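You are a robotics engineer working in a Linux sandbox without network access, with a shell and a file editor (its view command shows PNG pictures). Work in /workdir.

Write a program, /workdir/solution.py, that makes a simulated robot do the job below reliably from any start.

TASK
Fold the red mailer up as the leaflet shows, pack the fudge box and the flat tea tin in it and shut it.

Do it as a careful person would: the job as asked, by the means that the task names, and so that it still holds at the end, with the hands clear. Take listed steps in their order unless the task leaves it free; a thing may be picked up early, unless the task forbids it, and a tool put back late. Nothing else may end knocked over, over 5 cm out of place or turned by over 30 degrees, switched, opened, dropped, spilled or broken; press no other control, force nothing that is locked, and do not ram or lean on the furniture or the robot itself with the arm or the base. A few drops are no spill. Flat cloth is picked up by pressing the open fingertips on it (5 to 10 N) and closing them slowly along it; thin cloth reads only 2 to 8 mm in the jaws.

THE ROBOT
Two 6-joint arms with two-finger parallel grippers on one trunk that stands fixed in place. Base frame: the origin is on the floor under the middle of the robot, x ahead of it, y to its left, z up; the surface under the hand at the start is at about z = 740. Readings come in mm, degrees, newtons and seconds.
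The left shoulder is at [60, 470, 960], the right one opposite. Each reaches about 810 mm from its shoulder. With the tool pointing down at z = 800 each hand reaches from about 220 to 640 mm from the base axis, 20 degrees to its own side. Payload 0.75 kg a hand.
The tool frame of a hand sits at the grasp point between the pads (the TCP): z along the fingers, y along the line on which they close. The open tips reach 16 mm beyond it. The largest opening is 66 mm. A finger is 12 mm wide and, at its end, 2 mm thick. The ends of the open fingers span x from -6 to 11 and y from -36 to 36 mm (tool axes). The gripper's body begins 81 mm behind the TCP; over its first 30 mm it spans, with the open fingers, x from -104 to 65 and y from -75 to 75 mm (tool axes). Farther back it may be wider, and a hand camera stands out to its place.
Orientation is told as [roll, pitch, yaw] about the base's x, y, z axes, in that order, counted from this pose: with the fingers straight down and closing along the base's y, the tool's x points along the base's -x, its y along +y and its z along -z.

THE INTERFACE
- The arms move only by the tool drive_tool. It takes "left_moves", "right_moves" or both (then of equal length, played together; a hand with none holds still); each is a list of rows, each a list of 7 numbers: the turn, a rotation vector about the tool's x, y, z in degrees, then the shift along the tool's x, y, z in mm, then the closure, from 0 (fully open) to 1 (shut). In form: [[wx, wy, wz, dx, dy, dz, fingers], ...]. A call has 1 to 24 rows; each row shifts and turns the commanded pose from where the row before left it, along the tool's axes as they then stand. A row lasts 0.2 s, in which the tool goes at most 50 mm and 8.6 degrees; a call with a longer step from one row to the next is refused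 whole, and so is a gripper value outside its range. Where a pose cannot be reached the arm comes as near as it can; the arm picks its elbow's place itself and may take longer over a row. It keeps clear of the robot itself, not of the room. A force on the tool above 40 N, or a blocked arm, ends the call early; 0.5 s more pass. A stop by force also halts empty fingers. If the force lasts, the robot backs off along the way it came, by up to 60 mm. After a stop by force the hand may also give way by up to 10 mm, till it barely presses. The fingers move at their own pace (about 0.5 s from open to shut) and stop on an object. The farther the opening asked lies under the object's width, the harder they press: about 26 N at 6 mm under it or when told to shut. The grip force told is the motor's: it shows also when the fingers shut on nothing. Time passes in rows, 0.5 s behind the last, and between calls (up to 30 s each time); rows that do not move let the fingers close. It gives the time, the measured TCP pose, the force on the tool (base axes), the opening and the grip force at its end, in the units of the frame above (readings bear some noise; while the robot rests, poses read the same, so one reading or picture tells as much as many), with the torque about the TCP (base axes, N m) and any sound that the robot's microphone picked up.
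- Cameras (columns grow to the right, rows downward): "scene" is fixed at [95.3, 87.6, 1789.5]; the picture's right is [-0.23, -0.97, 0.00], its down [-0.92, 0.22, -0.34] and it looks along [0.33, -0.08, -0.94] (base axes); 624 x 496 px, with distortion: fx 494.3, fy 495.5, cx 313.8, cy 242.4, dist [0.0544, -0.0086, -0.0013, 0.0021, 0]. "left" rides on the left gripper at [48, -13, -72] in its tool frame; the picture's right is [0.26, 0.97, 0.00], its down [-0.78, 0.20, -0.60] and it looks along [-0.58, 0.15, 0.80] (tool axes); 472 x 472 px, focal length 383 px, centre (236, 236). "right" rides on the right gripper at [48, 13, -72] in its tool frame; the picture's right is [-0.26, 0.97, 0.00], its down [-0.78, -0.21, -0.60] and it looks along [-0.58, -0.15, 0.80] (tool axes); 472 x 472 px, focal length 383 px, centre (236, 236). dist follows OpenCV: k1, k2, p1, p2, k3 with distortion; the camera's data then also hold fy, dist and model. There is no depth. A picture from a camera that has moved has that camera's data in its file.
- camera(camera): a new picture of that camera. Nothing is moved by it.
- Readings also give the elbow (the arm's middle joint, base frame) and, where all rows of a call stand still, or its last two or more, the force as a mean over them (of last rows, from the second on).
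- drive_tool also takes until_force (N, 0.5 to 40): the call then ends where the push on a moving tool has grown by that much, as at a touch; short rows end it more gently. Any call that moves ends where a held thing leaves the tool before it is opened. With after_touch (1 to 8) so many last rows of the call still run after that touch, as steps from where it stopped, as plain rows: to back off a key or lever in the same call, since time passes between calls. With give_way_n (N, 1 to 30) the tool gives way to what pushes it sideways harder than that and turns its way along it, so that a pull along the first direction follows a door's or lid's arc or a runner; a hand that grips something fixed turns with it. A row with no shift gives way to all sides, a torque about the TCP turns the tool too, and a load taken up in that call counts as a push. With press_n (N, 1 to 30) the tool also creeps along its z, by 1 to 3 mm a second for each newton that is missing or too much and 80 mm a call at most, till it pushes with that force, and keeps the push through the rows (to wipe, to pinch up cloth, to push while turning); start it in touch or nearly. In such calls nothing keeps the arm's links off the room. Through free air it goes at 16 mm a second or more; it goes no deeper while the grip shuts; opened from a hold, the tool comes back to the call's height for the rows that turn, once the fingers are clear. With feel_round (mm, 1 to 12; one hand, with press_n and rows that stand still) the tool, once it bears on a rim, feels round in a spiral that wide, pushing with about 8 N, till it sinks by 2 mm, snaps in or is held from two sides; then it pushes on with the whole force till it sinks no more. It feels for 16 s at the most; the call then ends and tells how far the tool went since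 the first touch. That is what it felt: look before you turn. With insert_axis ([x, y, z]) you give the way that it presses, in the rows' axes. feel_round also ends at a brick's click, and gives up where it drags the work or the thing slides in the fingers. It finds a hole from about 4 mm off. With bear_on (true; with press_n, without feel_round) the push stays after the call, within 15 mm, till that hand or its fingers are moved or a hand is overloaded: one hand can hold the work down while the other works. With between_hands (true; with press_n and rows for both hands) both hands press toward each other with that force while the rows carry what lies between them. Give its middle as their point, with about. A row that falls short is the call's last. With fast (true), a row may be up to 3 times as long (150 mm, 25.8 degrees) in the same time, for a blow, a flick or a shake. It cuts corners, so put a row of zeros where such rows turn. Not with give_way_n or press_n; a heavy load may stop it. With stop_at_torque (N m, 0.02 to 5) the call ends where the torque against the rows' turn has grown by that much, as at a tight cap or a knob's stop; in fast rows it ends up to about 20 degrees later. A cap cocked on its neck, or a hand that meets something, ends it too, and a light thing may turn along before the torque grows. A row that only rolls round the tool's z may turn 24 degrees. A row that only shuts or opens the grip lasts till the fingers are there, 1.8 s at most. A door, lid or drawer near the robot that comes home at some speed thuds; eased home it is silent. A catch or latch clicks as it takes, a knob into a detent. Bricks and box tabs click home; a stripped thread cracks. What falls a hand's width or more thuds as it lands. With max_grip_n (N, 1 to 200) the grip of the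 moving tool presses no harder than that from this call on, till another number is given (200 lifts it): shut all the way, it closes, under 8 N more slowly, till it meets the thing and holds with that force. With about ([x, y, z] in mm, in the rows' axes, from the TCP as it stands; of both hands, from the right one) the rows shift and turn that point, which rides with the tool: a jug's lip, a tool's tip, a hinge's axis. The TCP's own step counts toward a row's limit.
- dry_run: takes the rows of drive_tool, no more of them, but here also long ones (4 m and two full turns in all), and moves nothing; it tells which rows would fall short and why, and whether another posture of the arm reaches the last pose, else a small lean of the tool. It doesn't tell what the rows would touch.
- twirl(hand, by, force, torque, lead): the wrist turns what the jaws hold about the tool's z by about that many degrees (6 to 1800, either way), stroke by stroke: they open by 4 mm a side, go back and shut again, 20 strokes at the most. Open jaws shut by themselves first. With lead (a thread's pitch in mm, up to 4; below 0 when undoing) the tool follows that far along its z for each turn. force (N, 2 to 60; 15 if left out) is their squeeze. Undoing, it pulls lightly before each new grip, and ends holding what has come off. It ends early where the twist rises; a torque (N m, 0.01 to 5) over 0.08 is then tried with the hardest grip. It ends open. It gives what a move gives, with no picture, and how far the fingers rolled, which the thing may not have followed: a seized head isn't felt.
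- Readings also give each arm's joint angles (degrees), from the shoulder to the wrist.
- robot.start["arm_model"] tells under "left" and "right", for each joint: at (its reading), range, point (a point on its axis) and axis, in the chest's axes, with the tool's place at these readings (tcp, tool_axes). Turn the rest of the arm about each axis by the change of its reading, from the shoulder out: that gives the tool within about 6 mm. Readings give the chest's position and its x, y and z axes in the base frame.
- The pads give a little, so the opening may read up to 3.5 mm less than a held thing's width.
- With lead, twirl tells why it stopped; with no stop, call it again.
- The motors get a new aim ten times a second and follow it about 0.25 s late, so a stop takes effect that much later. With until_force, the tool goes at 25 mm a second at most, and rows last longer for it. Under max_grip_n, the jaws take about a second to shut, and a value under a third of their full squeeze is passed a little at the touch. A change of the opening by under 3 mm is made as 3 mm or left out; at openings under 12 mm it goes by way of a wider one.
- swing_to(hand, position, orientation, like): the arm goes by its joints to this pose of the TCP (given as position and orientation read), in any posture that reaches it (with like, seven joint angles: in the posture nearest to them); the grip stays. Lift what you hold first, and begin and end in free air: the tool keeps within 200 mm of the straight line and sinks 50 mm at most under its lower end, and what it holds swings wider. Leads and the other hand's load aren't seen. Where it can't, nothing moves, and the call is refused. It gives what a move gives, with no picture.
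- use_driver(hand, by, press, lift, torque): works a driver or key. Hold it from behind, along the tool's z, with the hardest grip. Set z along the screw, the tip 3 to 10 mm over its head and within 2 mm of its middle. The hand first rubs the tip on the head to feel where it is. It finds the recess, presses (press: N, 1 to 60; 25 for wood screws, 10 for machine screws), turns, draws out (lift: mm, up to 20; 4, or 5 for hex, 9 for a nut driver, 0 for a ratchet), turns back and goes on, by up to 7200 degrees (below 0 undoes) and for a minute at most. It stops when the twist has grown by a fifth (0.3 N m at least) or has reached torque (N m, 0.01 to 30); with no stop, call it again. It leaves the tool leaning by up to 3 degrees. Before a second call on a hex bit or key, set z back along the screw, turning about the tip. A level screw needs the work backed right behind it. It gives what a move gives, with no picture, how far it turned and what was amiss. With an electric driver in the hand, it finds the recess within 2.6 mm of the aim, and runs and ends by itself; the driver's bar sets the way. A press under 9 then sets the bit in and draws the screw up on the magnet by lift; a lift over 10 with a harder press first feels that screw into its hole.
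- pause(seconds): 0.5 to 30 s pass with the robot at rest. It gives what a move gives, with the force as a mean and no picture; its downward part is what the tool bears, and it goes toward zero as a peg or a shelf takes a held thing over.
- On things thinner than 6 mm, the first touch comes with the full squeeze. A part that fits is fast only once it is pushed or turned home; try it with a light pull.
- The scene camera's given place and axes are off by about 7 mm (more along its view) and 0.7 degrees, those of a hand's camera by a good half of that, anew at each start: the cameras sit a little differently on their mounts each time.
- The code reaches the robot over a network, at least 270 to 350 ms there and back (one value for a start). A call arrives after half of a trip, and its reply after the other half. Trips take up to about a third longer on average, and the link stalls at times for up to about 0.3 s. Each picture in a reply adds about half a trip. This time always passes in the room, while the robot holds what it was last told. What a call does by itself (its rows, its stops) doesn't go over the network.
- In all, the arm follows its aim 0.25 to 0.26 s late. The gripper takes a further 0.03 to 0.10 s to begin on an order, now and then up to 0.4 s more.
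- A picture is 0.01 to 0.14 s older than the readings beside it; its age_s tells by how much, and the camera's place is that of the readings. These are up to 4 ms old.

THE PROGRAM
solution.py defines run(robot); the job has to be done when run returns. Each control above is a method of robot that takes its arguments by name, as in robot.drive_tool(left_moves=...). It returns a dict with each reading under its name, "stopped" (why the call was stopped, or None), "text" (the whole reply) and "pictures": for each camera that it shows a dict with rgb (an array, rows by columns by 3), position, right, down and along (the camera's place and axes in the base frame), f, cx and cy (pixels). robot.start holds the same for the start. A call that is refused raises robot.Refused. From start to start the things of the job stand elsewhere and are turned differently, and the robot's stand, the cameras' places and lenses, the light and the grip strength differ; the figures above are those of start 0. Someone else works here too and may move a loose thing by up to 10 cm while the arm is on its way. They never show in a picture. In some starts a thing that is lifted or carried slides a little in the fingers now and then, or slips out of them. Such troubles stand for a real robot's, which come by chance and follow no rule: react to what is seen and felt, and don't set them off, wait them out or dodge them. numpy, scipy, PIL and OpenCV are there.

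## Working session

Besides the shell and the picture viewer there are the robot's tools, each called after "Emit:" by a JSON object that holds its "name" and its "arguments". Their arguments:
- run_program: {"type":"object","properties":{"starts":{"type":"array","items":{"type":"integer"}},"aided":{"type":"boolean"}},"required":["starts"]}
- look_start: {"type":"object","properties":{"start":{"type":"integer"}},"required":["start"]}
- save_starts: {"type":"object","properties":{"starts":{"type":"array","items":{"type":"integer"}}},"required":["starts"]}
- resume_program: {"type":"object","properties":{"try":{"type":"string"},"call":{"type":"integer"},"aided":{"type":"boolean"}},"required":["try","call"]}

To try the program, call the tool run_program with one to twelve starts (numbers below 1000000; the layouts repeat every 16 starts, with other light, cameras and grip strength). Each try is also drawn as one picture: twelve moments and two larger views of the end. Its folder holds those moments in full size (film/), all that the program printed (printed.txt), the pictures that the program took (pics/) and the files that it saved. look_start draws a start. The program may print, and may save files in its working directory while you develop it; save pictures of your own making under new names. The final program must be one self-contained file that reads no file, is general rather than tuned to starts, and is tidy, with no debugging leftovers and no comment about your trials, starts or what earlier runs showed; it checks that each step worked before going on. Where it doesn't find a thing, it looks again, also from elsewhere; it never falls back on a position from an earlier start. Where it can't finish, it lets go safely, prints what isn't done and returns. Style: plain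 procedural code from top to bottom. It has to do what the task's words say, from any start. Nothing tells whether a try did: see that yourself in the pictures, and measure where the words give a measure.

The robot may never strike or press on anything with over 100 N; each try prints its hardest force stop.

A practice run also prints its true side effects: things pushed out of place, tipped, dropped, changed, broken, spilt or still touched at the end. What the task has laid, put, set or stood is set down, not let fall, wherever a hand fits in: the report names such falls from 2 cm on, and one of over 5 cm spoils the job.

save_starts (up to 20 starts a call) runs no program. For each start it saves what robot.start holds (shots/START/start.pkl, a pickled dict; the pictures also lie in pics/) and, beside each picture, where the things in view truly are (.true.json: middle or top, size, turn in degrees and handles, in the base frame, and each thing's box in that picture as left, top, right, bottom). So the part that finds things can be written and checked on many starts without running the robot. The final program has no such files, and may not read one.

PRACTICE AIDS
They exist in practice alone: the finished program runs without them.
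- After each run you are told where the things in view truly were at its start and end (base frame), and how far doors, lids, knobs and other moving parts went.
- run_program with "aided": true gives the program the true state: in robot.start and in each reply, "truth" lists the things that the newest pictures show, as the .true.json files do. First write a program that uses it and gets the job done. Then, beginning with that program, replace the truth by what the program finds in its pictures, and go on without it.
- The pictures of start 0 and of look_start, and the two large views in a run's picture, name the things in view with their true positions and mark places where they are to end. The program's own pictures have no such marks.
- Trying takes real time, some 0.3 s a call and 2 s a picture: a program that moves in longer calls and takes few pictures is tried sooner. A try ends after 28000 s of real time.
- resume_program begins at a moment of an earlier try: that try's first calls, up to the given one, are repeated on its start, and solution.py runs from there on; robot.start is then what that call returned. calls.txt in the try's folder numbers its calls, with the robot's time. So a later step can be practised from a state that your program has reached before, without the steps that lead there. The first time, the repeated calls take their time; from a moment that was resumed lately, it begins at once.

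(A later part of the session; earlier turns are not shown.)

```bash
cd /workdir; ls; ls src dev runs; wc -l src/*.py dev/*.py; cat src/10_core.py
```

```text
__pycache__
dev
pics
runs
shots
solution.py
src
start0
dev:
b.sh
cal1.py
cal2.py
dry.py
e1.py
e10.py
e11.py
e12.py
e13.py
e14.py
e15.py
e2.py
e3.py
e4.py
e5.py
e6.py
e7.py
e8.py
e9.py
geo.py
harness.py
kin.py
lib0.py
mont.py
vis0.py

runs:
002_start1
003_start1
004_start13
005_start13
006_start13
007_start13
008_start13
008_start4
009_start13
010_start13
011_start13
012_start13
013_start13
014_start13
015_start13
016_start13
017_start13
018_start13
019_start13
020_start13
021_start13
022_start13

src:
10_core.py
20_blank.py
30_model.py
40_acts.py
50_walls.py
  364 src/10_core.py
  275 src/20_blank.py
   44 src/30_model.py
  135 src/40_acts.py
   58 src/50_walls.py
   36 dev/cal1.py
   38 dev/cal2.py
   47 dev/dry.py
   10 dev/e1.py
   30 dev/e10.py
   20 dev/e11.py
   35 dev/e12.py
   11 dev/e13.py
    4 dev/e14.py
   19 dev/e15.py
   20 dev/e2.py
   18 dev/e3.py
   35 dev/e4.py
   11 dev/e5.py
   18 dev/e6.py
   20 dev/e7.py
   17 dev/e8.py
   27 dev/e9.py
  117 dev/geo.py
   82 dev/harness.py
   27 dev/kin.py
   77 dev/lib0.py
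   14 dev/mont.py
   56 dev/vis0.py
 1665 total
import cv2
import numpy as np
from scipy.ndimage import gaussian_filter, map_coordinates
from scipy.spatial.transform import Rotation

# Lengths are in mm, angles in degrees, forces in N.

SIDE = {"left": 1, "right": -1}
OTHER = {"left": "right", "right": "left"}
TABLE = 740.0
UP = np.array([0.0, 0.0, 1.0])
STATE = {}


class Failed(Exception):
    """A step did not work and cannot be made good."""


# ---------------------------------------------------------------- geometry

def unit(v):
    v = np.array(v, float)
    return v / np.linalg.norm(v)


def turn(vector):
    return Rotation.from_rotvec(vector, degrees=True).as_matrix()


def turn_of(matrix):
    return Rotation.from_matrix(matrix).as_rotvec(degrees=True)


def rot_x(a):
    c, s = np.cos(np.radians(a)), np.sin(np.radians(a))
    return np.array([[1, 0, 0], [0, c, -s], [0, s, c]])


def rot_y(a):
    c, s = np.cos(np.radians(a)), np.sin(np.radians(a))
    return np.array([[c, 0, s], [0, 1, 0], [-s, 0, c]])


def rot_z(a):
    c, s = np.cos(np.radians(a)), np.sin(np.radians(a))
    return np.array([[c, -s, 0], [s, c, 0], [0, 0, 1]])


def cos(a):
    return np.cos(np.radians(a))


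def sin(a):
    return np.sin(np.radians(a))


def heading(v):
    return np.degrees(np.arctan2(v[1], v[0]))


def wrap(a, period=360):
    return (a + period / 2) % period - period / 2


def frame(z, x):
    """Tool axes with the fingers along z and the tool's x as near as can be to x."""
    z, x = unit(z), np.array(x, float)
    x = unit(x - z * (x @ z))
    return np.column_stack([x, np.cross(z, x), z])


def fit(misfit, start, spread, scales, rounds=4):
    """Least squares that heeds outliers less and less; `spread` is how far each unknown may be from `start`."""
    start, spread = np.array(start, float), np.array(spread, float)
    x, nudges = np.zeros(len(start)), np.minimum(0.02, 0.05 / spread)
    for scale in np.repeat(scales, rounds):
        r = misfit(start + x * spread)
        slopes = np.array([(misfit(start + (x + nudge) * spread) - r) / nudge.sum() for nudge in np.diag(nudges)]).T
        weighted = slopes.T / (1 + (r / scale) ** 2) / (2 * scale) ** 2
        x = x - np.linalg.solve(weighted @ slopes + np.eye(len(x)), weighted @ r + x)
    return start + x * spread


# ---------------------------------------------------------------- the arms

FLANGE = np.array([[0.0, 0, 1], [0, 1, 0], [-1, 0, 0]])
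TOOL_DOWN = np.diag([-1.0, 1, -1])
LIMITS = np.array([[-175, 175], [-104, 70], [2, 178], [-175, 175], [-105, 126], [-175, 175.0]])
FRICTION = np.array([0.16, 1.15, 0.45, 0.14, 0.17, 0.22])  # degrees that a moving joint trails its aim
STIFFNESS = np.array([2.5, 3.2, 3.2, 1.4, 2.2, 0.4])  # N m per degree
PARKED = np.array([-10.0, -10, 80, 0, 100, 0])
TIP = np.array([3.0, 0, 16])


def shoulder(hand):
    return np.array([60.0, 470 * SIDE[hand], 960])


def chain(hand, q):
    """TCP, tool axes, and a point on and the axis of each joint."""
    s, base = SIDE[hand], shoulder(hand)
    a0 = rot_z(-s * q[0])
    a1 = a0 @ rot_y(q[1])
    a2 = a1 @ rot_y(q[2] - 90)
    a3 = a2 @ rot_x(-s * q[3])
    a4 = a3 @ rot_y(q[4])
    a5 = a4 @ rot_x(-s * q[5])
    elbow = base + a1 @ [60, 0, 300]
    wrist = elbow + 300 * a2[:, 0]
    points = np.array([base, base, elbow, wrist, wrist, wrist])
    axes = np.array([-s * UP, a0[:, 1], a1[:, 1], -s * a2[:, 0], a3[:, 1], -s * a4[:, 0]])
    return wrist + 199.7 * a5[:, 0], a5 @ FLANGE, points, axes


def forward(hand, q):
    return chain(hand, q)[:2]


def inverse(hand, p, axes, near=(0, 0, 0, 0, 60, 0)):
    """Joint angles for a TCP pose, or None where it is out of reach."""
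    s, flange = SIDE[hand], axes @ FLANGE.T
    w = p - 199.7 * flange[:, 0] - shoulder(hand)
    span, upper, crook = np.linalg.norm(w), np.hypot(60, 300), np.arctan2(60, 300)
    if not 100 < span < upper + 299.5:
        return None
    at_shoulder = np.arccos((upper ** 2 + span ** 2 - 300 ** 2) / (2 * upper * span))
    at_elbow = np.arccos((upper ** 2 + 300 ** 2 - span ** 2) / (2 * upper * 300))
    lift = np.degrees(np.arctan2(np.hypot(w[0], w[1]), w[2]) - at_shoulder - crook)
    bend = np.degrees(np.pi - at_elbow + crook)
    m = (rot_z(heading(w)) @ rot_y(lift + bend - 90)).T @ flange
    found = [np.array([-s * heading(w), lift, bend, -s * heading((-k * m[2, 0], k * m[1, 0])),
                       k * np.degrees(np.arccos(np.clip(m[0, 0], -1, 1))), -s * heading((k * m[0, 2], k * m[0, 1]))])
             for k in (1, -1)]
    return min(found, key=lambda q: np.abs(q - near)[3:].sum())


def within_limits(q, margin=2):
    return q is not None and np.all(q > LIMITS[:, 0] + margin) and np.all(q < LIMITS[:, 1] - margin)


def joint_torques(hand, q, point, force):
    _, _, points, axes = chain(hand, q)
    return (np.cross((point - points) / 1000, force) * axes).sum(1)


def sag(hand, q):
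    """How far the joints settle beyond their aim under the arm's weight."""
    p, axes, points, _ = chain(hand, q)
    masses = ((0.8, 0.4 * points[0] + 0.6 * points[2]), (0.7, (points[2] + points[3]) / 2), (0.9, p - 125 * axes[:, 2]))
    out = rot_z(-SIDE[hand] * q[0])[:, 0]
    torque = sum(0.00981 * mass * (centre - points[0]) @ out for mass, centre in masses)
    return np.array([0, 1.4 + 0.22 * (torque - 7.3), 0.1, 0, 0, 0])


def read_pose(hand):
    reply = STATE["reply"]
    axes = Rotation.from_euler("xyz", reply[hand + "_orientation"], degrees=True).as_matrix() @ TOOL_DOWN
    return np.array(reply[hand + "_position"], float), axes


def read_joints(hand):
    told = np.delete(np.array(STATE["reply"][hand + "_joint angles"], float), 2)
    q = inverse(hand, *read_pose(hand), told)
    return told if q is None or np.abs(q - told).max() > 1 else (q + told) / 2


def true_joints(hand):
    return read_joints(hand) + STATE[hand]["offset"]


def true_pose(hand):
    """Where the TCP is, going by the readings and the calibration."""
    q, (p, axes) = read_joints(hand), read_pose(hand)
    p0, axes0 = forward(hand, q)
    p1, axes1 = forward(hand, q + STATE[hand]["offset"])
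    return p + p1 - p0, axes1


def true_point(hand, point=TIP):
    p, axes = true_pose(hand)
    return p + axes @ point


def wanted_pose(hand):
    return forward(hand, STATE[hand]["want"])


def opening(hand):
    return STATE["reply"][hand + "_grip_width"]


def force_on(hand):
    reply = STATE["reply"]
    return np.array(reply.get(hand + "_mean force", reply[hand + "_wrist_force"]), float)


def start_from_here(hand):
    """After a stop the robot's aim is the pose that it reads."""
    arm = STATE[hand]
    arm.update(aim=read_pose(hand), want=true_joints(hand), way=np.zeros(6), trim=np.zeros(6), push=np.zeros(3))


def aim_for(hand):
    """The pose to command so that the soft joints come to the wanted angles and give the wanted push."""
    arm = STATE[hand]
    q = arm["want"]
    p, axes = forward(hand, q)
    load = joint_torques(hand, q, p + axes @ TIP, arm["push"]) / STIFFNESS
    return forward(hand, q - arm["offset"] - sag(hand, q) + FRICTION * arm["way"] + arm["trim"] + load)


def send(robot, aims, **options):
    """Plays lists of (position, axes, closure), one list for each hand. False if it was stopped."""
    count = len(next(iter(aims.values())))
    for first in range(0, count, 24):
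        moves = {}
        for hand, poses in aims.items():
            p, axes = STATE[hand]["aim"]
            moves[hand + "_moves"] = []
            for p1, axes1, closure in poses[first:first + 24]:
                row = [*turn_of(axes.T @ axes1), *axes.T @ (p1 - p), closure]
                moves[hand + "_moves"].append([float(v) for v in row])
                p, axes = p1, axes1
            STATE[hand]["aim"] = p, axes
        STATE["reply"] = robot.drive_tool(**moves, **options)
        if STATE["reply"]["stopped"]:
            for hand in aims:
                start_from_here(hand)
            return False
    return True


def follow(robot, paths, rest=1, **options):
    """Plays lists of (true joint angles, opening, push), one list for each hand, in step with each other."""
    aims = {hand: [] for hand in paths}
    count = max(len(path) for path in paths.values())

    def add_row():
        new = {hand: aim_for(hand) for hand in paths}
        old = {hand: aims[hand][-1][:2] if aims[hand] else STATE[hand]["aim"] for hand in paths}
        turns = {hand: turn_of(old[hand][1].T @ new[hand][1]) for hand in paths}
        parts = int(max(max(np.linalg.norm(new[h][0] - old[h][0]) / 48, np.linalg.norm(turns[h]) / 8.4) for h in paths)) + 1
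        for hand in paths:
            for k in np.arange(1, parts + 1) / parts:
                aims[hand].append((old[hand][0] + k * (new[hand][0] - old[hand][0]), old[hand][1] @ turn(k * turns[hand]),
                                   float(np.clip(1 - STATE[hand]["gap"] / 66, 0, 1))))

    for i in range(count + rest):
        steps = {hand: path[min(i, len(path) - 1)] for hand, path in paths.items()}
        reverses = False
        for hand, (q, _, _) in steps.items():
            arm = STATE[hand]
            way = np.clip(arm["way"] + (q - arm["want"]) / 0.06, -1, 1)
            reverses |= np.any((np.abs(way - arm["way"]) * FRICTION > 0.8) & (np.abs(q - arm["want"]) > 0.15))
            arm["way"] = way
        if reverses:
            add_row()
        for hand, (q, gap, push) in steps.items():
            STATE[hand].update(want=q, gap=gap, push=push)
        add_row()
    return send(robot, aims, **options)


def station(point, axes, at=TIP, gap=None, push=(0, 0, 0)):
    """A pose on the way: the tool's point `at` lies on `point`; the opening and push are those on arrival."""
    return dict(point=np.array(point, float), axes=axes, at=np.array(at, float), gap=gap, push=np.array(push, float))


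def plan(routes, step=6.0, swing=6.0):
    """Joint paths through lists of stations; the hands pass their n-th stations together."""
    paths = {hand: [] for hand in routes}
    now = {hand: (STATE[hand]["want"], STATE[hand]["gap"], STATE[hand]["push"]) for hand in routes}
    for i in range(max(len(route) for route in routes.values())):
        legs, rows = {}, 1
        for hand, route in routes.items():
            goal = route[min(i, len(route) - 1)]
            p, axes = forward(hand, now[hand][0])
            start, vector = p + axes @ goal["at"], turn_of(axes.T @ goal["axes"])
            gap = now[hand][1] if goal["gap"] is None else goal["gap"]
            legs[hand] = goal, start, axes, vector, gap
            rows = max(rows, np.linalg.norm(goal["point"] - start) / step, np.linalg.norm(vector) / swing,
                       abs(gap - now[hand][1]) / (4 * step), np.linalg.norm(goal["push"] - now[hand][2]) / 5)
        rows = int(np.ceil(rows - 0.01))
        for hand, (goal, start, axes, vector, gap) in legs.items():
            q, gap0, push0 = now[hand]
            for k in np.arange(1, rows + 1) / rows:
                turned = axes @ turn(k * vector)
                point = start + k * (goal["point"] - start)
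                q = inverse(hand, point - turned @ goal["at"], turned, q)
                if not within_limits(q):
                    raise Failed(f"the {hand} arm cannot reach {np.round(point)}")
                paths[hand].append((q, gap0 + k * (gap - gap0), push0 + k * (goal["push"] - push0)))
            now[hand] = paths[hand][-1]
    return paths


def move(robot, routes, step=6.0, swing=6.0, rest=1, **options):
    return follow(robot, plan(routes, step, swing), rest, **options)


def settle(robot, hands, within=1.0, tries=3):
    """Trims the aim of free hands until their fingertips are where they are wanted."""
    for _ in range(tries):
        paths = {}
        for hand in hands:
            arm = STATE[hand]
            p, axes = wanted_pose(hand)
            if np.linalg.norm(true_point(hand) - p - axes @ TIP) > within:
                error = arm["want"] - true_joints(hand)
                moves = np.abs(error) > [0.05, 0.08, 0.1, 0.15, 0.15, 0.3]
                arm["way"] = np.where(moves, np.sign(error), arm["way"])
                arm["trim"] = np.clip(arm["trim"] + np.where(moves, 0.8 * error, 0), -1, 1)
                paths[hand] = [(arm["want"], arm["gap"], arm["push"])]
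        if not paths:
            return
        follow(robot, paths)


def joint_line(hand, q0, q1, step=40.0):
    count = 1
    while True:
        line = [q0 + (q1 - q0) * k / count for k in range(count + 1)]
        poses = [forward(hand, q) for q in line]
        if all(np.linalg.norm(a[0] - b[0]) < step and np.linalg.norm(turn_of(a[1].T @ b[1])) < 7.5
               for a, b in zip(poses, poses[1:])):
            return line[1:]
        count += max(1, count // 4)


def swing_joints(robot, goals, gap=None, step=40.0, rest=2):
    """Takes hands through free air, by their joints, through lists of joint angles."""
    paths = {}
    for hand, postures in goals.items():
        line = [STATE[hand]["want"]]
        for q in postures:
            line += joint_line(hand, line[-1], q, step)
        line.insert(-1, 0.3 * line[-2] + 0.7 * line[-1])
        paths[hand] = [(q, STATE[hand]["gap"] if gap is None else gap, np.zeros(3)) for q in line[1:]]
        STATE[hand]["trim"] = 0.5 * STATE[hand]["trim"]
    return follow(robot, paths, rest)


def swing_to(robot, hand, q):
    """Lets the robot itself bring a free hand to a posture; its aim is known afterwards."""
    STATE[hand].update(want=q, way=np.zeros(6), trim=np.zeros(6), push=np.zeros(3))
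    p, axes = aim_for(hand)
    angles = Rotation.from_matrix(axes @ TOOL_DOWN).as_euler("xyz", degrees=True)
    STATE["reply"] = robot.swing_to(hand=hand, position=p.tolist(), orientation=angles.tolist(),
                                    like=np.insert(q, 2, 0).tolist())
    STATE[hand]["aim"] = p, axes
    if STATE["reply"]["stopped"]:
        start_from_here(hand)


def take_arms(robot):
    """Parks both arms, out of the scene camera's way, at a known aim."""
    STATE["reply"] = robot.start
    for hand in SIDE:
        p, axes = read_pose(hand)
        picture = robot.start["pictures"][hand]
        STATE[hand] = dict(offset=np.zeros(6), gap=66.0, lens=axes.T @ (picture["position"] - p),
                           view=axes.T @ camera_axes(picture))
    for hand in SIDE:
        swing_to(robot, hand, PARKED)
```

```bash
cd /workdir; cat src/20_blank.py src/30_model.py
```

```text
# ---------------------------------------------------------------- pictures

def camera_axes(picture):
    u, _, v = np.linalg.svd(np.column_stack([picture["right"], picture["down"], picture["along"]]))
    return u @ v


def look(robot, name):
    """A new picture, with the camera's place and axes as calibrated."""
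    picture = dict(robot.camera(camera=name)["pictures"][name], name=name)
    if name == "scene":
        picture["place"], picture["axes"] = STATE.get("scene", (picture["position"], camera_axes(picture)))
    else:
        p, axes = true_pose(name)
        picture.update(place=p + axes @ STATE[name]["lens"], axes=axes @ STATE[name]["view"], joints=read_joints(name))
    return picture


def project(picture, points):
    d = (np.asarray(points, float) - picture["place"]) @ picture["axes"]
    depth = np.maximum(d[..., 2], 1.0)
    x, y = d[..., 0] / depth, d[..., 1] / depth
    if "dist" in picture:
        k1, k2, p1, p2, k3 = picture["dist"]
        r = x * x + y * y
        gain = 1 + r * (k1 + r * (k2 + r * k3))
        x, y = x * gain + 2 * p1 * x * y + p2 * (r + 2 * x * x), y * gain + p1 * (r + 2 * y * y) + 2 * p2 * x * y
    return np.stack([picture["cx"] + picture["f"] * x, picture["cy"] + picture.get("fy", picture["f"]) * y], -1)


def sight_lines(picture, pixels):
    """Directions to pixels, in the camera's own axes."""
    if not len(pixels):
        return np.zeros((0, 3))
    matrix = np.array([[picture["f"], 0, picture["cx"]], [0, picture.get("fy", picture["f"]), picture["cy"]], [0, 0, 1]])
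    xy = cv2.undistortPoints(np.array(pixels, float).reshape(-1, 1, 2), matrix, np.array(picture.get("dist", np.zeros(5))))
    return np.c_[xy[:, 0], np.ones(len(xy))]


def on_level(place, axes, lines, height):
    """Where lines of sight meet a level plane, and how far away that is."""
    w = lines @ axes.T
    reach = (height - place[2]) / np.minimum(w[:, 2], -0.05)
    return place + reach[:, None] * w, reach


def sample(image, pixels):
    return map_coordinates(image, [pixels[..., 1], pixels[..., 0]], order=1, mode="nearest")


def redness(rgb):
    """How red each pixel is, whatever the light, and how bright."""
    a = gaussian_filter(rgb.astype(np.float32), (0.7, 0.7, 0))
    return (a[..., 0] - a[..., 1]) / (a.sum(-1) + 30), a.mean(-1)


def mask_edge(mask, shortest, step):
    """Pixels on the border of a mask, with their outward normals."""
    contours, _ = cv2.findContours(mask, cv2.RETR_LIST, cv2.CHAIN_APPROX_NONE)
    points = np.vstack([c[:, 0] for c in contours if len(c) > shortest] + [np.zeros((0, 2))])[::step]
    points = points[np.all((points > 6) & (points < np.array(mask.shape[::-1]) - 7), axis=1)]
    down, right = np.gradient(gaussian_filter(mask.astype(np.float32), 2))
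    normals = -np.c_[sample(right, points), sample(down, points)]
    return points, normals / (np.linalg.norm(normals, axis=1)[:, None] + 1e-9)


def sharpen(image, points, normals):
    """Moves edge pixels to where the image falls most steeply along their normals."""
    t = np.arange(-3, 3.01, 0.25)
    fall = np.maximum(-np.diff(sample(image, points[:, None] + t[:, None] * normals[:, None]), axis=1), 0) ** 2
    return points + normals * ((fall * (t[1:] - 0.125)).sum(1) / (fall.sum(1) + 1e-9))[:, None]


def red_edge(picture, step=3):
    """Lines of sight to where red card borders on the table."""
    rgb = picture["rgb"]
    red, bright = redness(rgb)
    mask = cv2.morphologyEx((red > 0.2).astype(np.uint8), cv2.MORPH_OPEN, np.ones((3, 3)))
    points, normals = mask_edge(mask, 25, step)
    outside = points + (4 if picture["name"] == "scene" else 8) * normals
    good = (sample(bright, outside) > 0.75 * sample(bright, points - 4 * normals)) & (sample(red, outside) < 0.17)
    excess = gaussian_filter(rgb[..., 0].astype(np.float32) - rgb[..., 1], 0.7)
    return sight_lines(picture, sharpen(excess, points[good], normals[good]))


# ---------------------------------------------------------------- the flat blank
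# The mailer's own frame has its origin under the middle of the base, x along
# the base's long side and y towards the lid.

CARD = 3.0
HALF_OUTLINE = np.array(
    [(10 * sin(a), -109.8 + 10 * cos(a)) for a in range(0, 91, 18)]
    + [(85, -109.8), (85, -107.5), (108, -105.9), (131.8, -91.8), (131.8, -56), (129, -54.5), (86, -54.5), (86, -53),
       (146.5, -53), (146.5, -48.5), (153, -48.5), (208.7, -45.6), (208.7, 45.6), (153, 48.5), (146.5, 48.5),
       (146.5, 53), (86, 53), (86, 54.5), (129, 54.5), (131.8, 56), (131.8, 91.8), (108, 105.9), (85, 107.5),
       (85, 109.8), (77.3, 109.8), (77.3, 112), (90, 115.3), (100.8, 122.3), (112.6, 134.4), (125.6, 153.8),
       (125.6, 185.3), (77.3, 202.3), (77.3, 209), (72.2, 209)]
    + [(51.2 + 21 * cos(a), 240 + 21 * sin(a)) for a in range(0, 91, 18)])
OUTLINE = np.vstack([HALF_OUTLINE, HALF_OUTLINE[::-1] * [-1, 1]])


def distance_map():
    """Signed distance from the blank's outline, in quarter millimetre cells."""
    inside = np.zeros((480 * 4, 560 * 4), np.uint8)
    slots = [np.array([(79, -11), (83.8, -11), (83.8, 11), (79, 11)]) * [s, 1] for s in (1, -1)]
    for polygon, value in ((OUTLINE, 1), (slots[0], 0), (slots[1], 0)):
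        cv2.fillPoly(inside, [np.round((polygon + [280, 170]) * 64).astype(np.int32)], value, shift=4)
    return (cv2.distanceTransform(1 - inside, cv2.DIST_L2, 0) - cv2.distanceTransform(inside, cv2.DIST_L2, 0)) / 4


OUTLINE_DISTANCE = distance_map()


def to_room(points, box=None):
    x, y, yaw = STATE["box"] if box is None else box
    return np.asarray(points, float) @ rot_z(yaw).T + [x, y, TABLE]


def to_box(points, box=None):
    x, y, yaw = STATE["box"] if box is None else box
    return (np.asarray(points, float) - [x, y, TABLE]) @ rot_z(yaw)


def outline_misfit(box, place, axes, lines):
    """How far edge points lie off the flat blank's outline, in about pixels."""
    points, reach = on_level(place, axes, lines, TABLE + CARD)
    return sample(OUTLINE_DISTANCE, (to_box(points, box)[:, :2] + [280, 170]) * 4) * 380 / reach


def table_view(picture, height, cell):
    """The picture laid onto a level plane, with the places of its cells; rows run along y, columns along x."""
    x, y = np.meshgrid(np.arange(-150, 950, cell), np.arange(-700, 700, cell))
    pixels = project(picture, np.stack([x, y, np.full(x.shape, height)], -1)).astype(np.float32)
    return cv2.remap(np.ascontiguousarray(picture["rgb"]), pixels[..., 0], pixels[..., 1], cv2.INTER_LINEAR), x, y


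def find_blank(picture):
    """Place and turn of the flat blank in a scene picture, or None."""
    view, x, y = table_view(picture, TABLE + CARD, 4.0)
    red, _ = redness(view)
    wood = (view[..., 0].astype(float) > 1.25 * view[..., 2] + 8) & (red < 0.17)
    evidence = ((red > 0.2) * 1.0 - wood).astype(np.float32)
    best = (0.0, None)
    for yaw in range(-180, 180, 4):
        shape = np.zeros((141, 141), np.float32)
        cv2.fillPoly(shape, [np.round((OUTLINE @ rot_z(yaw)[:2, :2].T / 4 + 70) * 16).astype(np.int32)], 1, shift=4)
        _, score, _, (column, row) = cv2.minMaxLoc(cv2.matchTemplate(evidence, shape, cv2.TM_CCORR))
        if score / shape.sum() > best[0]:
            best = score / shape.sum(), np.array([x[0, column + 70], y[row + 70, 0], yaw], float)
    if best[0] < 0.45:
        return None
    lines = red_edge(picture, 1)
    return fit(lambda box: outline_misfit(box, picture["place"], picture["axes"], lines), best[1], [20, 20, 10], [2, 0.4])


# ---------------------------------------------------------------- calibration

HAND_CORNERS = np.array([[3, 36, 16], [3, -36, 16], [0, 75, -81], [0, -75, -81], [-104, 25, -85], [-104, -25, -85],
                         [65, 0, -85]])


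def finger_edge(pictures):
    """Pixels on the border of the hand's own open fingers, which stay put in all of its pictures."""
    image = gaussian_filter(np.percentile([p["rgb"][..., 0] for p in pictures], 80, axis=0).astype(np.float32), 0.7)
    mask = cv2.morphologyEx((image < 0.55 * np.median(image[60:300, 150:320])).astype(np.uint8), cv2.MORPH_OPEN,
                            np.ones((3, 3)))
    points, normals = mask_edge(mask, 300, 3)
    near_tips = points[:, 1] < 330
    return sharpen(-image, points[near_tips], normals[near_tips])


def finger_misfit(picture, lens, view, pixels):
    misfit = np.full(len(pixels), 1e3)
    for s in (1, -1):
        corners = np.array([[26, 55.5 * s, -44], [8.1, 34.1 * s, 16], [8.1, 33.1 * s, 16], [-2.1, 33.1 * s, 16],
                            [-20, 38 * s, -44]])
        seen = project(dict(picture, place=lens, axes=view), corners)
        for a, b in zip(seen, seen[1:]):
            off = pixels - a - np.clip((pixels - a) @ (b - a) / ((b - a) @ (b - a)), 0, 1)[:, None] * (b - a)
            signed = np.linalg.norm(off, axis=1) * np.sign(s * (off @ [(b - a)[1], -(b - a)[0]]))
            misfit = np.where(np.abs(signed) < np.abs(misfit), signed, misfit)
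    return misfit


def in_free_air(hand, line, floor):
    """Whether a hand stays above `floor`, off the robot's platform and short of the leaflet along a joint path."""
    for q in line:
        p, axes = forward(hand, q)
        corners = p + HAND_CORNERS @ axes.T
        if corners[:, 2].min() < floor or corners[:, 0].max() > 570 or np.any((corners[:, 0] < 215) & (corners[:, 2] < 870)):
            return False
    return True


def calibration_postures(hand, count):
    """Postures, as unlike each other as can be, from which a hand's camera sees much of the blank."""
    dice, postures = np.random.default_rng(0), []
    for _ in range(4000):
        target = to_room([dice.uniform(-90, 90), dice.uniform(-30, 130), 0])
        out, lean = unit((target - shoulder(hand)) * [1, 1, 0]), dice.uniform(0, 55)
        axes = frame(rot_z(dice.uniform(-70, 70)) @ out * sin(lean) - cos(lean) * UP, rot_z(dice.uniform(-100, 100)) @ -out)
        gaze = axes @ STATE[hand]["view"] @ unit([0, -0.2, 1])
        q = inverse(hand, target - gaze * dice.uniform(250, 380) - axes @ STATE[hand]["lens"], axes)
        if gaze[2] < -0.78 and within_limits(q, 8) and q[4] > 15 and abs(q[3]) < 80 and q[2] > 40 and in_free_air(hand, [q], 820):
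            postures.append(q)
    chosen, scale = postures[:1], np.array([10, 12, 15, 25, 15, 60])
    while len(chosen) < count:
        chosen.append(max(postures, key=lambda q: min(np.linalg.norm((q - c) / scale) for c in chosen)))
    order = [STATE[hand]["want"]]
    while chosen:
        chosen.sort(key=lambda q: -np.abs(q - order[-1]).max())
        q = chosen.pop()
        if in_free_air(hand, joint_line(hand, order[-1], q), 790):
            order.append(q)
    return order[1:]


def fit_calibration(scene, views, box):
    """Joint offsets, camera mounts and the blank's place that make all pictures agree; and the misfit left."""
    edges = {hand: [red_edge(p, 8) for p in views[hand]] for hand in SIDE}
    fingers = {hand: finger_edge(views[hand]) for hand in SIDE}
    scene_lines = red_edge(scene, 2)
    scene_lines = scene_lines[np.abs(outline_misfit(box, scene["place"], scene["axes"], scene_lines)) < 3]
    spread = np.r_[np.tile([0.7, 0.4, 0.4, 3, 2, 3, 6, 6, 6, 0.4, 0.4, 0.4], 2), 7, 7, 12, 0.8, 0.8, 0.8, 50, 50, 10]

    def unpack(x):
        arms = {hand: dict(offset=v[:6], lens=STATE[hand]["lens"] + v[6:9], view=turn(v[9:]) @ STATE[hand]["view"])
                for hand, v in zip(SIDE, x[:24].reshape(2, 12))}
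        return arms, (scene["place"] + x[24:27], turn(x[27:30]) @ scene["axes"]), box + x[30:]

    def misfits(x):
        arms, camera, blank = unpack(x)
        parts = [2 * outline_misfit(blank, *camera, scene_lines)]
        for hand, arm in arms.items():
            parts.append(finger_misfit(views[hand][0], arm["lens"], arm["view"], fingers[hand]))
            for picture, lines in zip(views[hand], edges[hand]):
                p, axes = forward(hand, picture["joints"] + arm["offset"])
                parts.append(outline_misfit(blank, p + axes @ arm["lens"], axes @ arm["view"], lines))
        return parts

    x = fit(lambda x: np.concatenate(misfits(x)), np.zeros(len(spread)), spread, [15, 6, 2, 0.7], 6)
    return unpack(x), [np.median(np.abs(part)) for part in misfits(x) if len(part) > 15]


def locate_blank(robot):
    for _ in range(3):
        scene = look(robot, "scene")
        box = find_blank(scene)
        if box is not None:
            STATE["box"] = box
            return scene
    raise Failed("the flat mailer is not to be seen")


def calibrate(robot):
    """Uses the flat blank as a target to find where the joints and cameras truly are."""
    for _ in range(4):
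        scene, views = locate_blank(robot), {hand: [] for hand in SIDE}
        box = STATE["box"]
        for hand in SIDE:
            for q in calibration_postures(hand, 7):
                swing_joints(robot, {hand: [q]}, gap=66.0)
                views[hand].append(look(robot, hand))
            swing_joints(robot, {hand: [PARKED]})
        locate_blank(robot)
        if np.abs(wrap(STATE["box"] - box)).max() < 1:
            (arms, camera, box), misfit = fit_calibration(scene, views, box)
            if np.percentile(misfit, 80) < 1.3:
                STATE.update(scene=camera, box=box)
                for hand in SIDE:
                    STATE[hand].update(arms[hand], want=STATE[hand]["want"] + arms[hand]["offset"])
                return
    raise Failed("the hands' pictures of the flat mailer do not agree with each other")


# ---------------------------------------------------------------- the mailer's panels

END = {"left": -1, "right": 1}  # the end of the base, along its x, that each hand works on


def mirrored(half):
    return half + [(-x, y) for x, y in half[::-1]]


def panel_table():
    """For each panel: the panel that it hangs on, the way out from that, the crease's place and the outline."""
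    ear = [(85, 54.5), (129, 54.5), (131.8, 56), (131.8, 91.8), (108, 105.9), (85, 107.5)]
    wing = [(77.3, 112), (90, 115.3), (100.8, 122.3), (112.6, 134.4), (125.6, 153.8), (125.6, 185.3), (77.3, 202.3)]
    tuck = [(72.2, 209)] + [(51.2 + 21 * cos(a), 240 + 21 * sin(a)) for a in (0, 30, 60, 90)]
    table = {"base": (None, (0, 0), 0, mirrored([(88, -51.5), (88, 51.5)])),
             "front": ("base", (0, -1), 51.5, mirrored([(85, -51.5), (85, -109.8), (10, -109.8), (6, -101.5)])),
             "back": ("base", (0, 1), 51.5, mirrored([(85, 51.5), (85, 110)])),
             "lid": ("back", (0, 1), 110, mirrored([(77.3, 110), (77.3, 209)])),
             "tuck": ("lid", (0, 1), 209, mirrored(tuck))}
    for side, s in END.items():
        for name, parent, outline in (
                ("front ear", "front", [(x, -y) for x, y in ear]), ("back ear", "back", ear), ("wing", "lid", wing),
                ("outer", "base", [(88, -53), (146.5, -53), (146.5, 53), (88, 53)]),
                ("top", side + " outer", [(146.5, -48.5), (153, -48.5), (153, 48.5), (146.5, 48.5)]),
                ("inner", side + " top", [(153, -48.5), (208.7, -45.6), (208.7, 45.6), (153, 48.5)])):
            table[f"{side} {name}"] = parent, (s, 0), outline[0][0], [(s * x, y) for x, y in outline]
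    return {name: (parent, np.array([*out, 0.0]), crease, np.array([(x, y, CARD / 2) for x, y in outline]))
            for name, (parent, out, crease, outline) in table.items()}


PANELS = panel_table()


def panel_poses(folds):
    """Axes and origin that take each panel from the flat blank to where the folds put it."""
    poses = {"base": (np.eye(3), np.zeros(3))}
    for name, (parent, out, crease, _) in list(PANELS.items())[1:]:
        angle, pivot = folds.get(name, 0.0), out * crease + UP * CARD / 2
        bend = rot_x(out[1] * angle) if out[1] else rot_y(-out[0] * angle)
        axes, origin = poses[parent]
        poses[name] = axes @ bend, origin + axes @ (pivot - bend @ pivot)
    return poses
```

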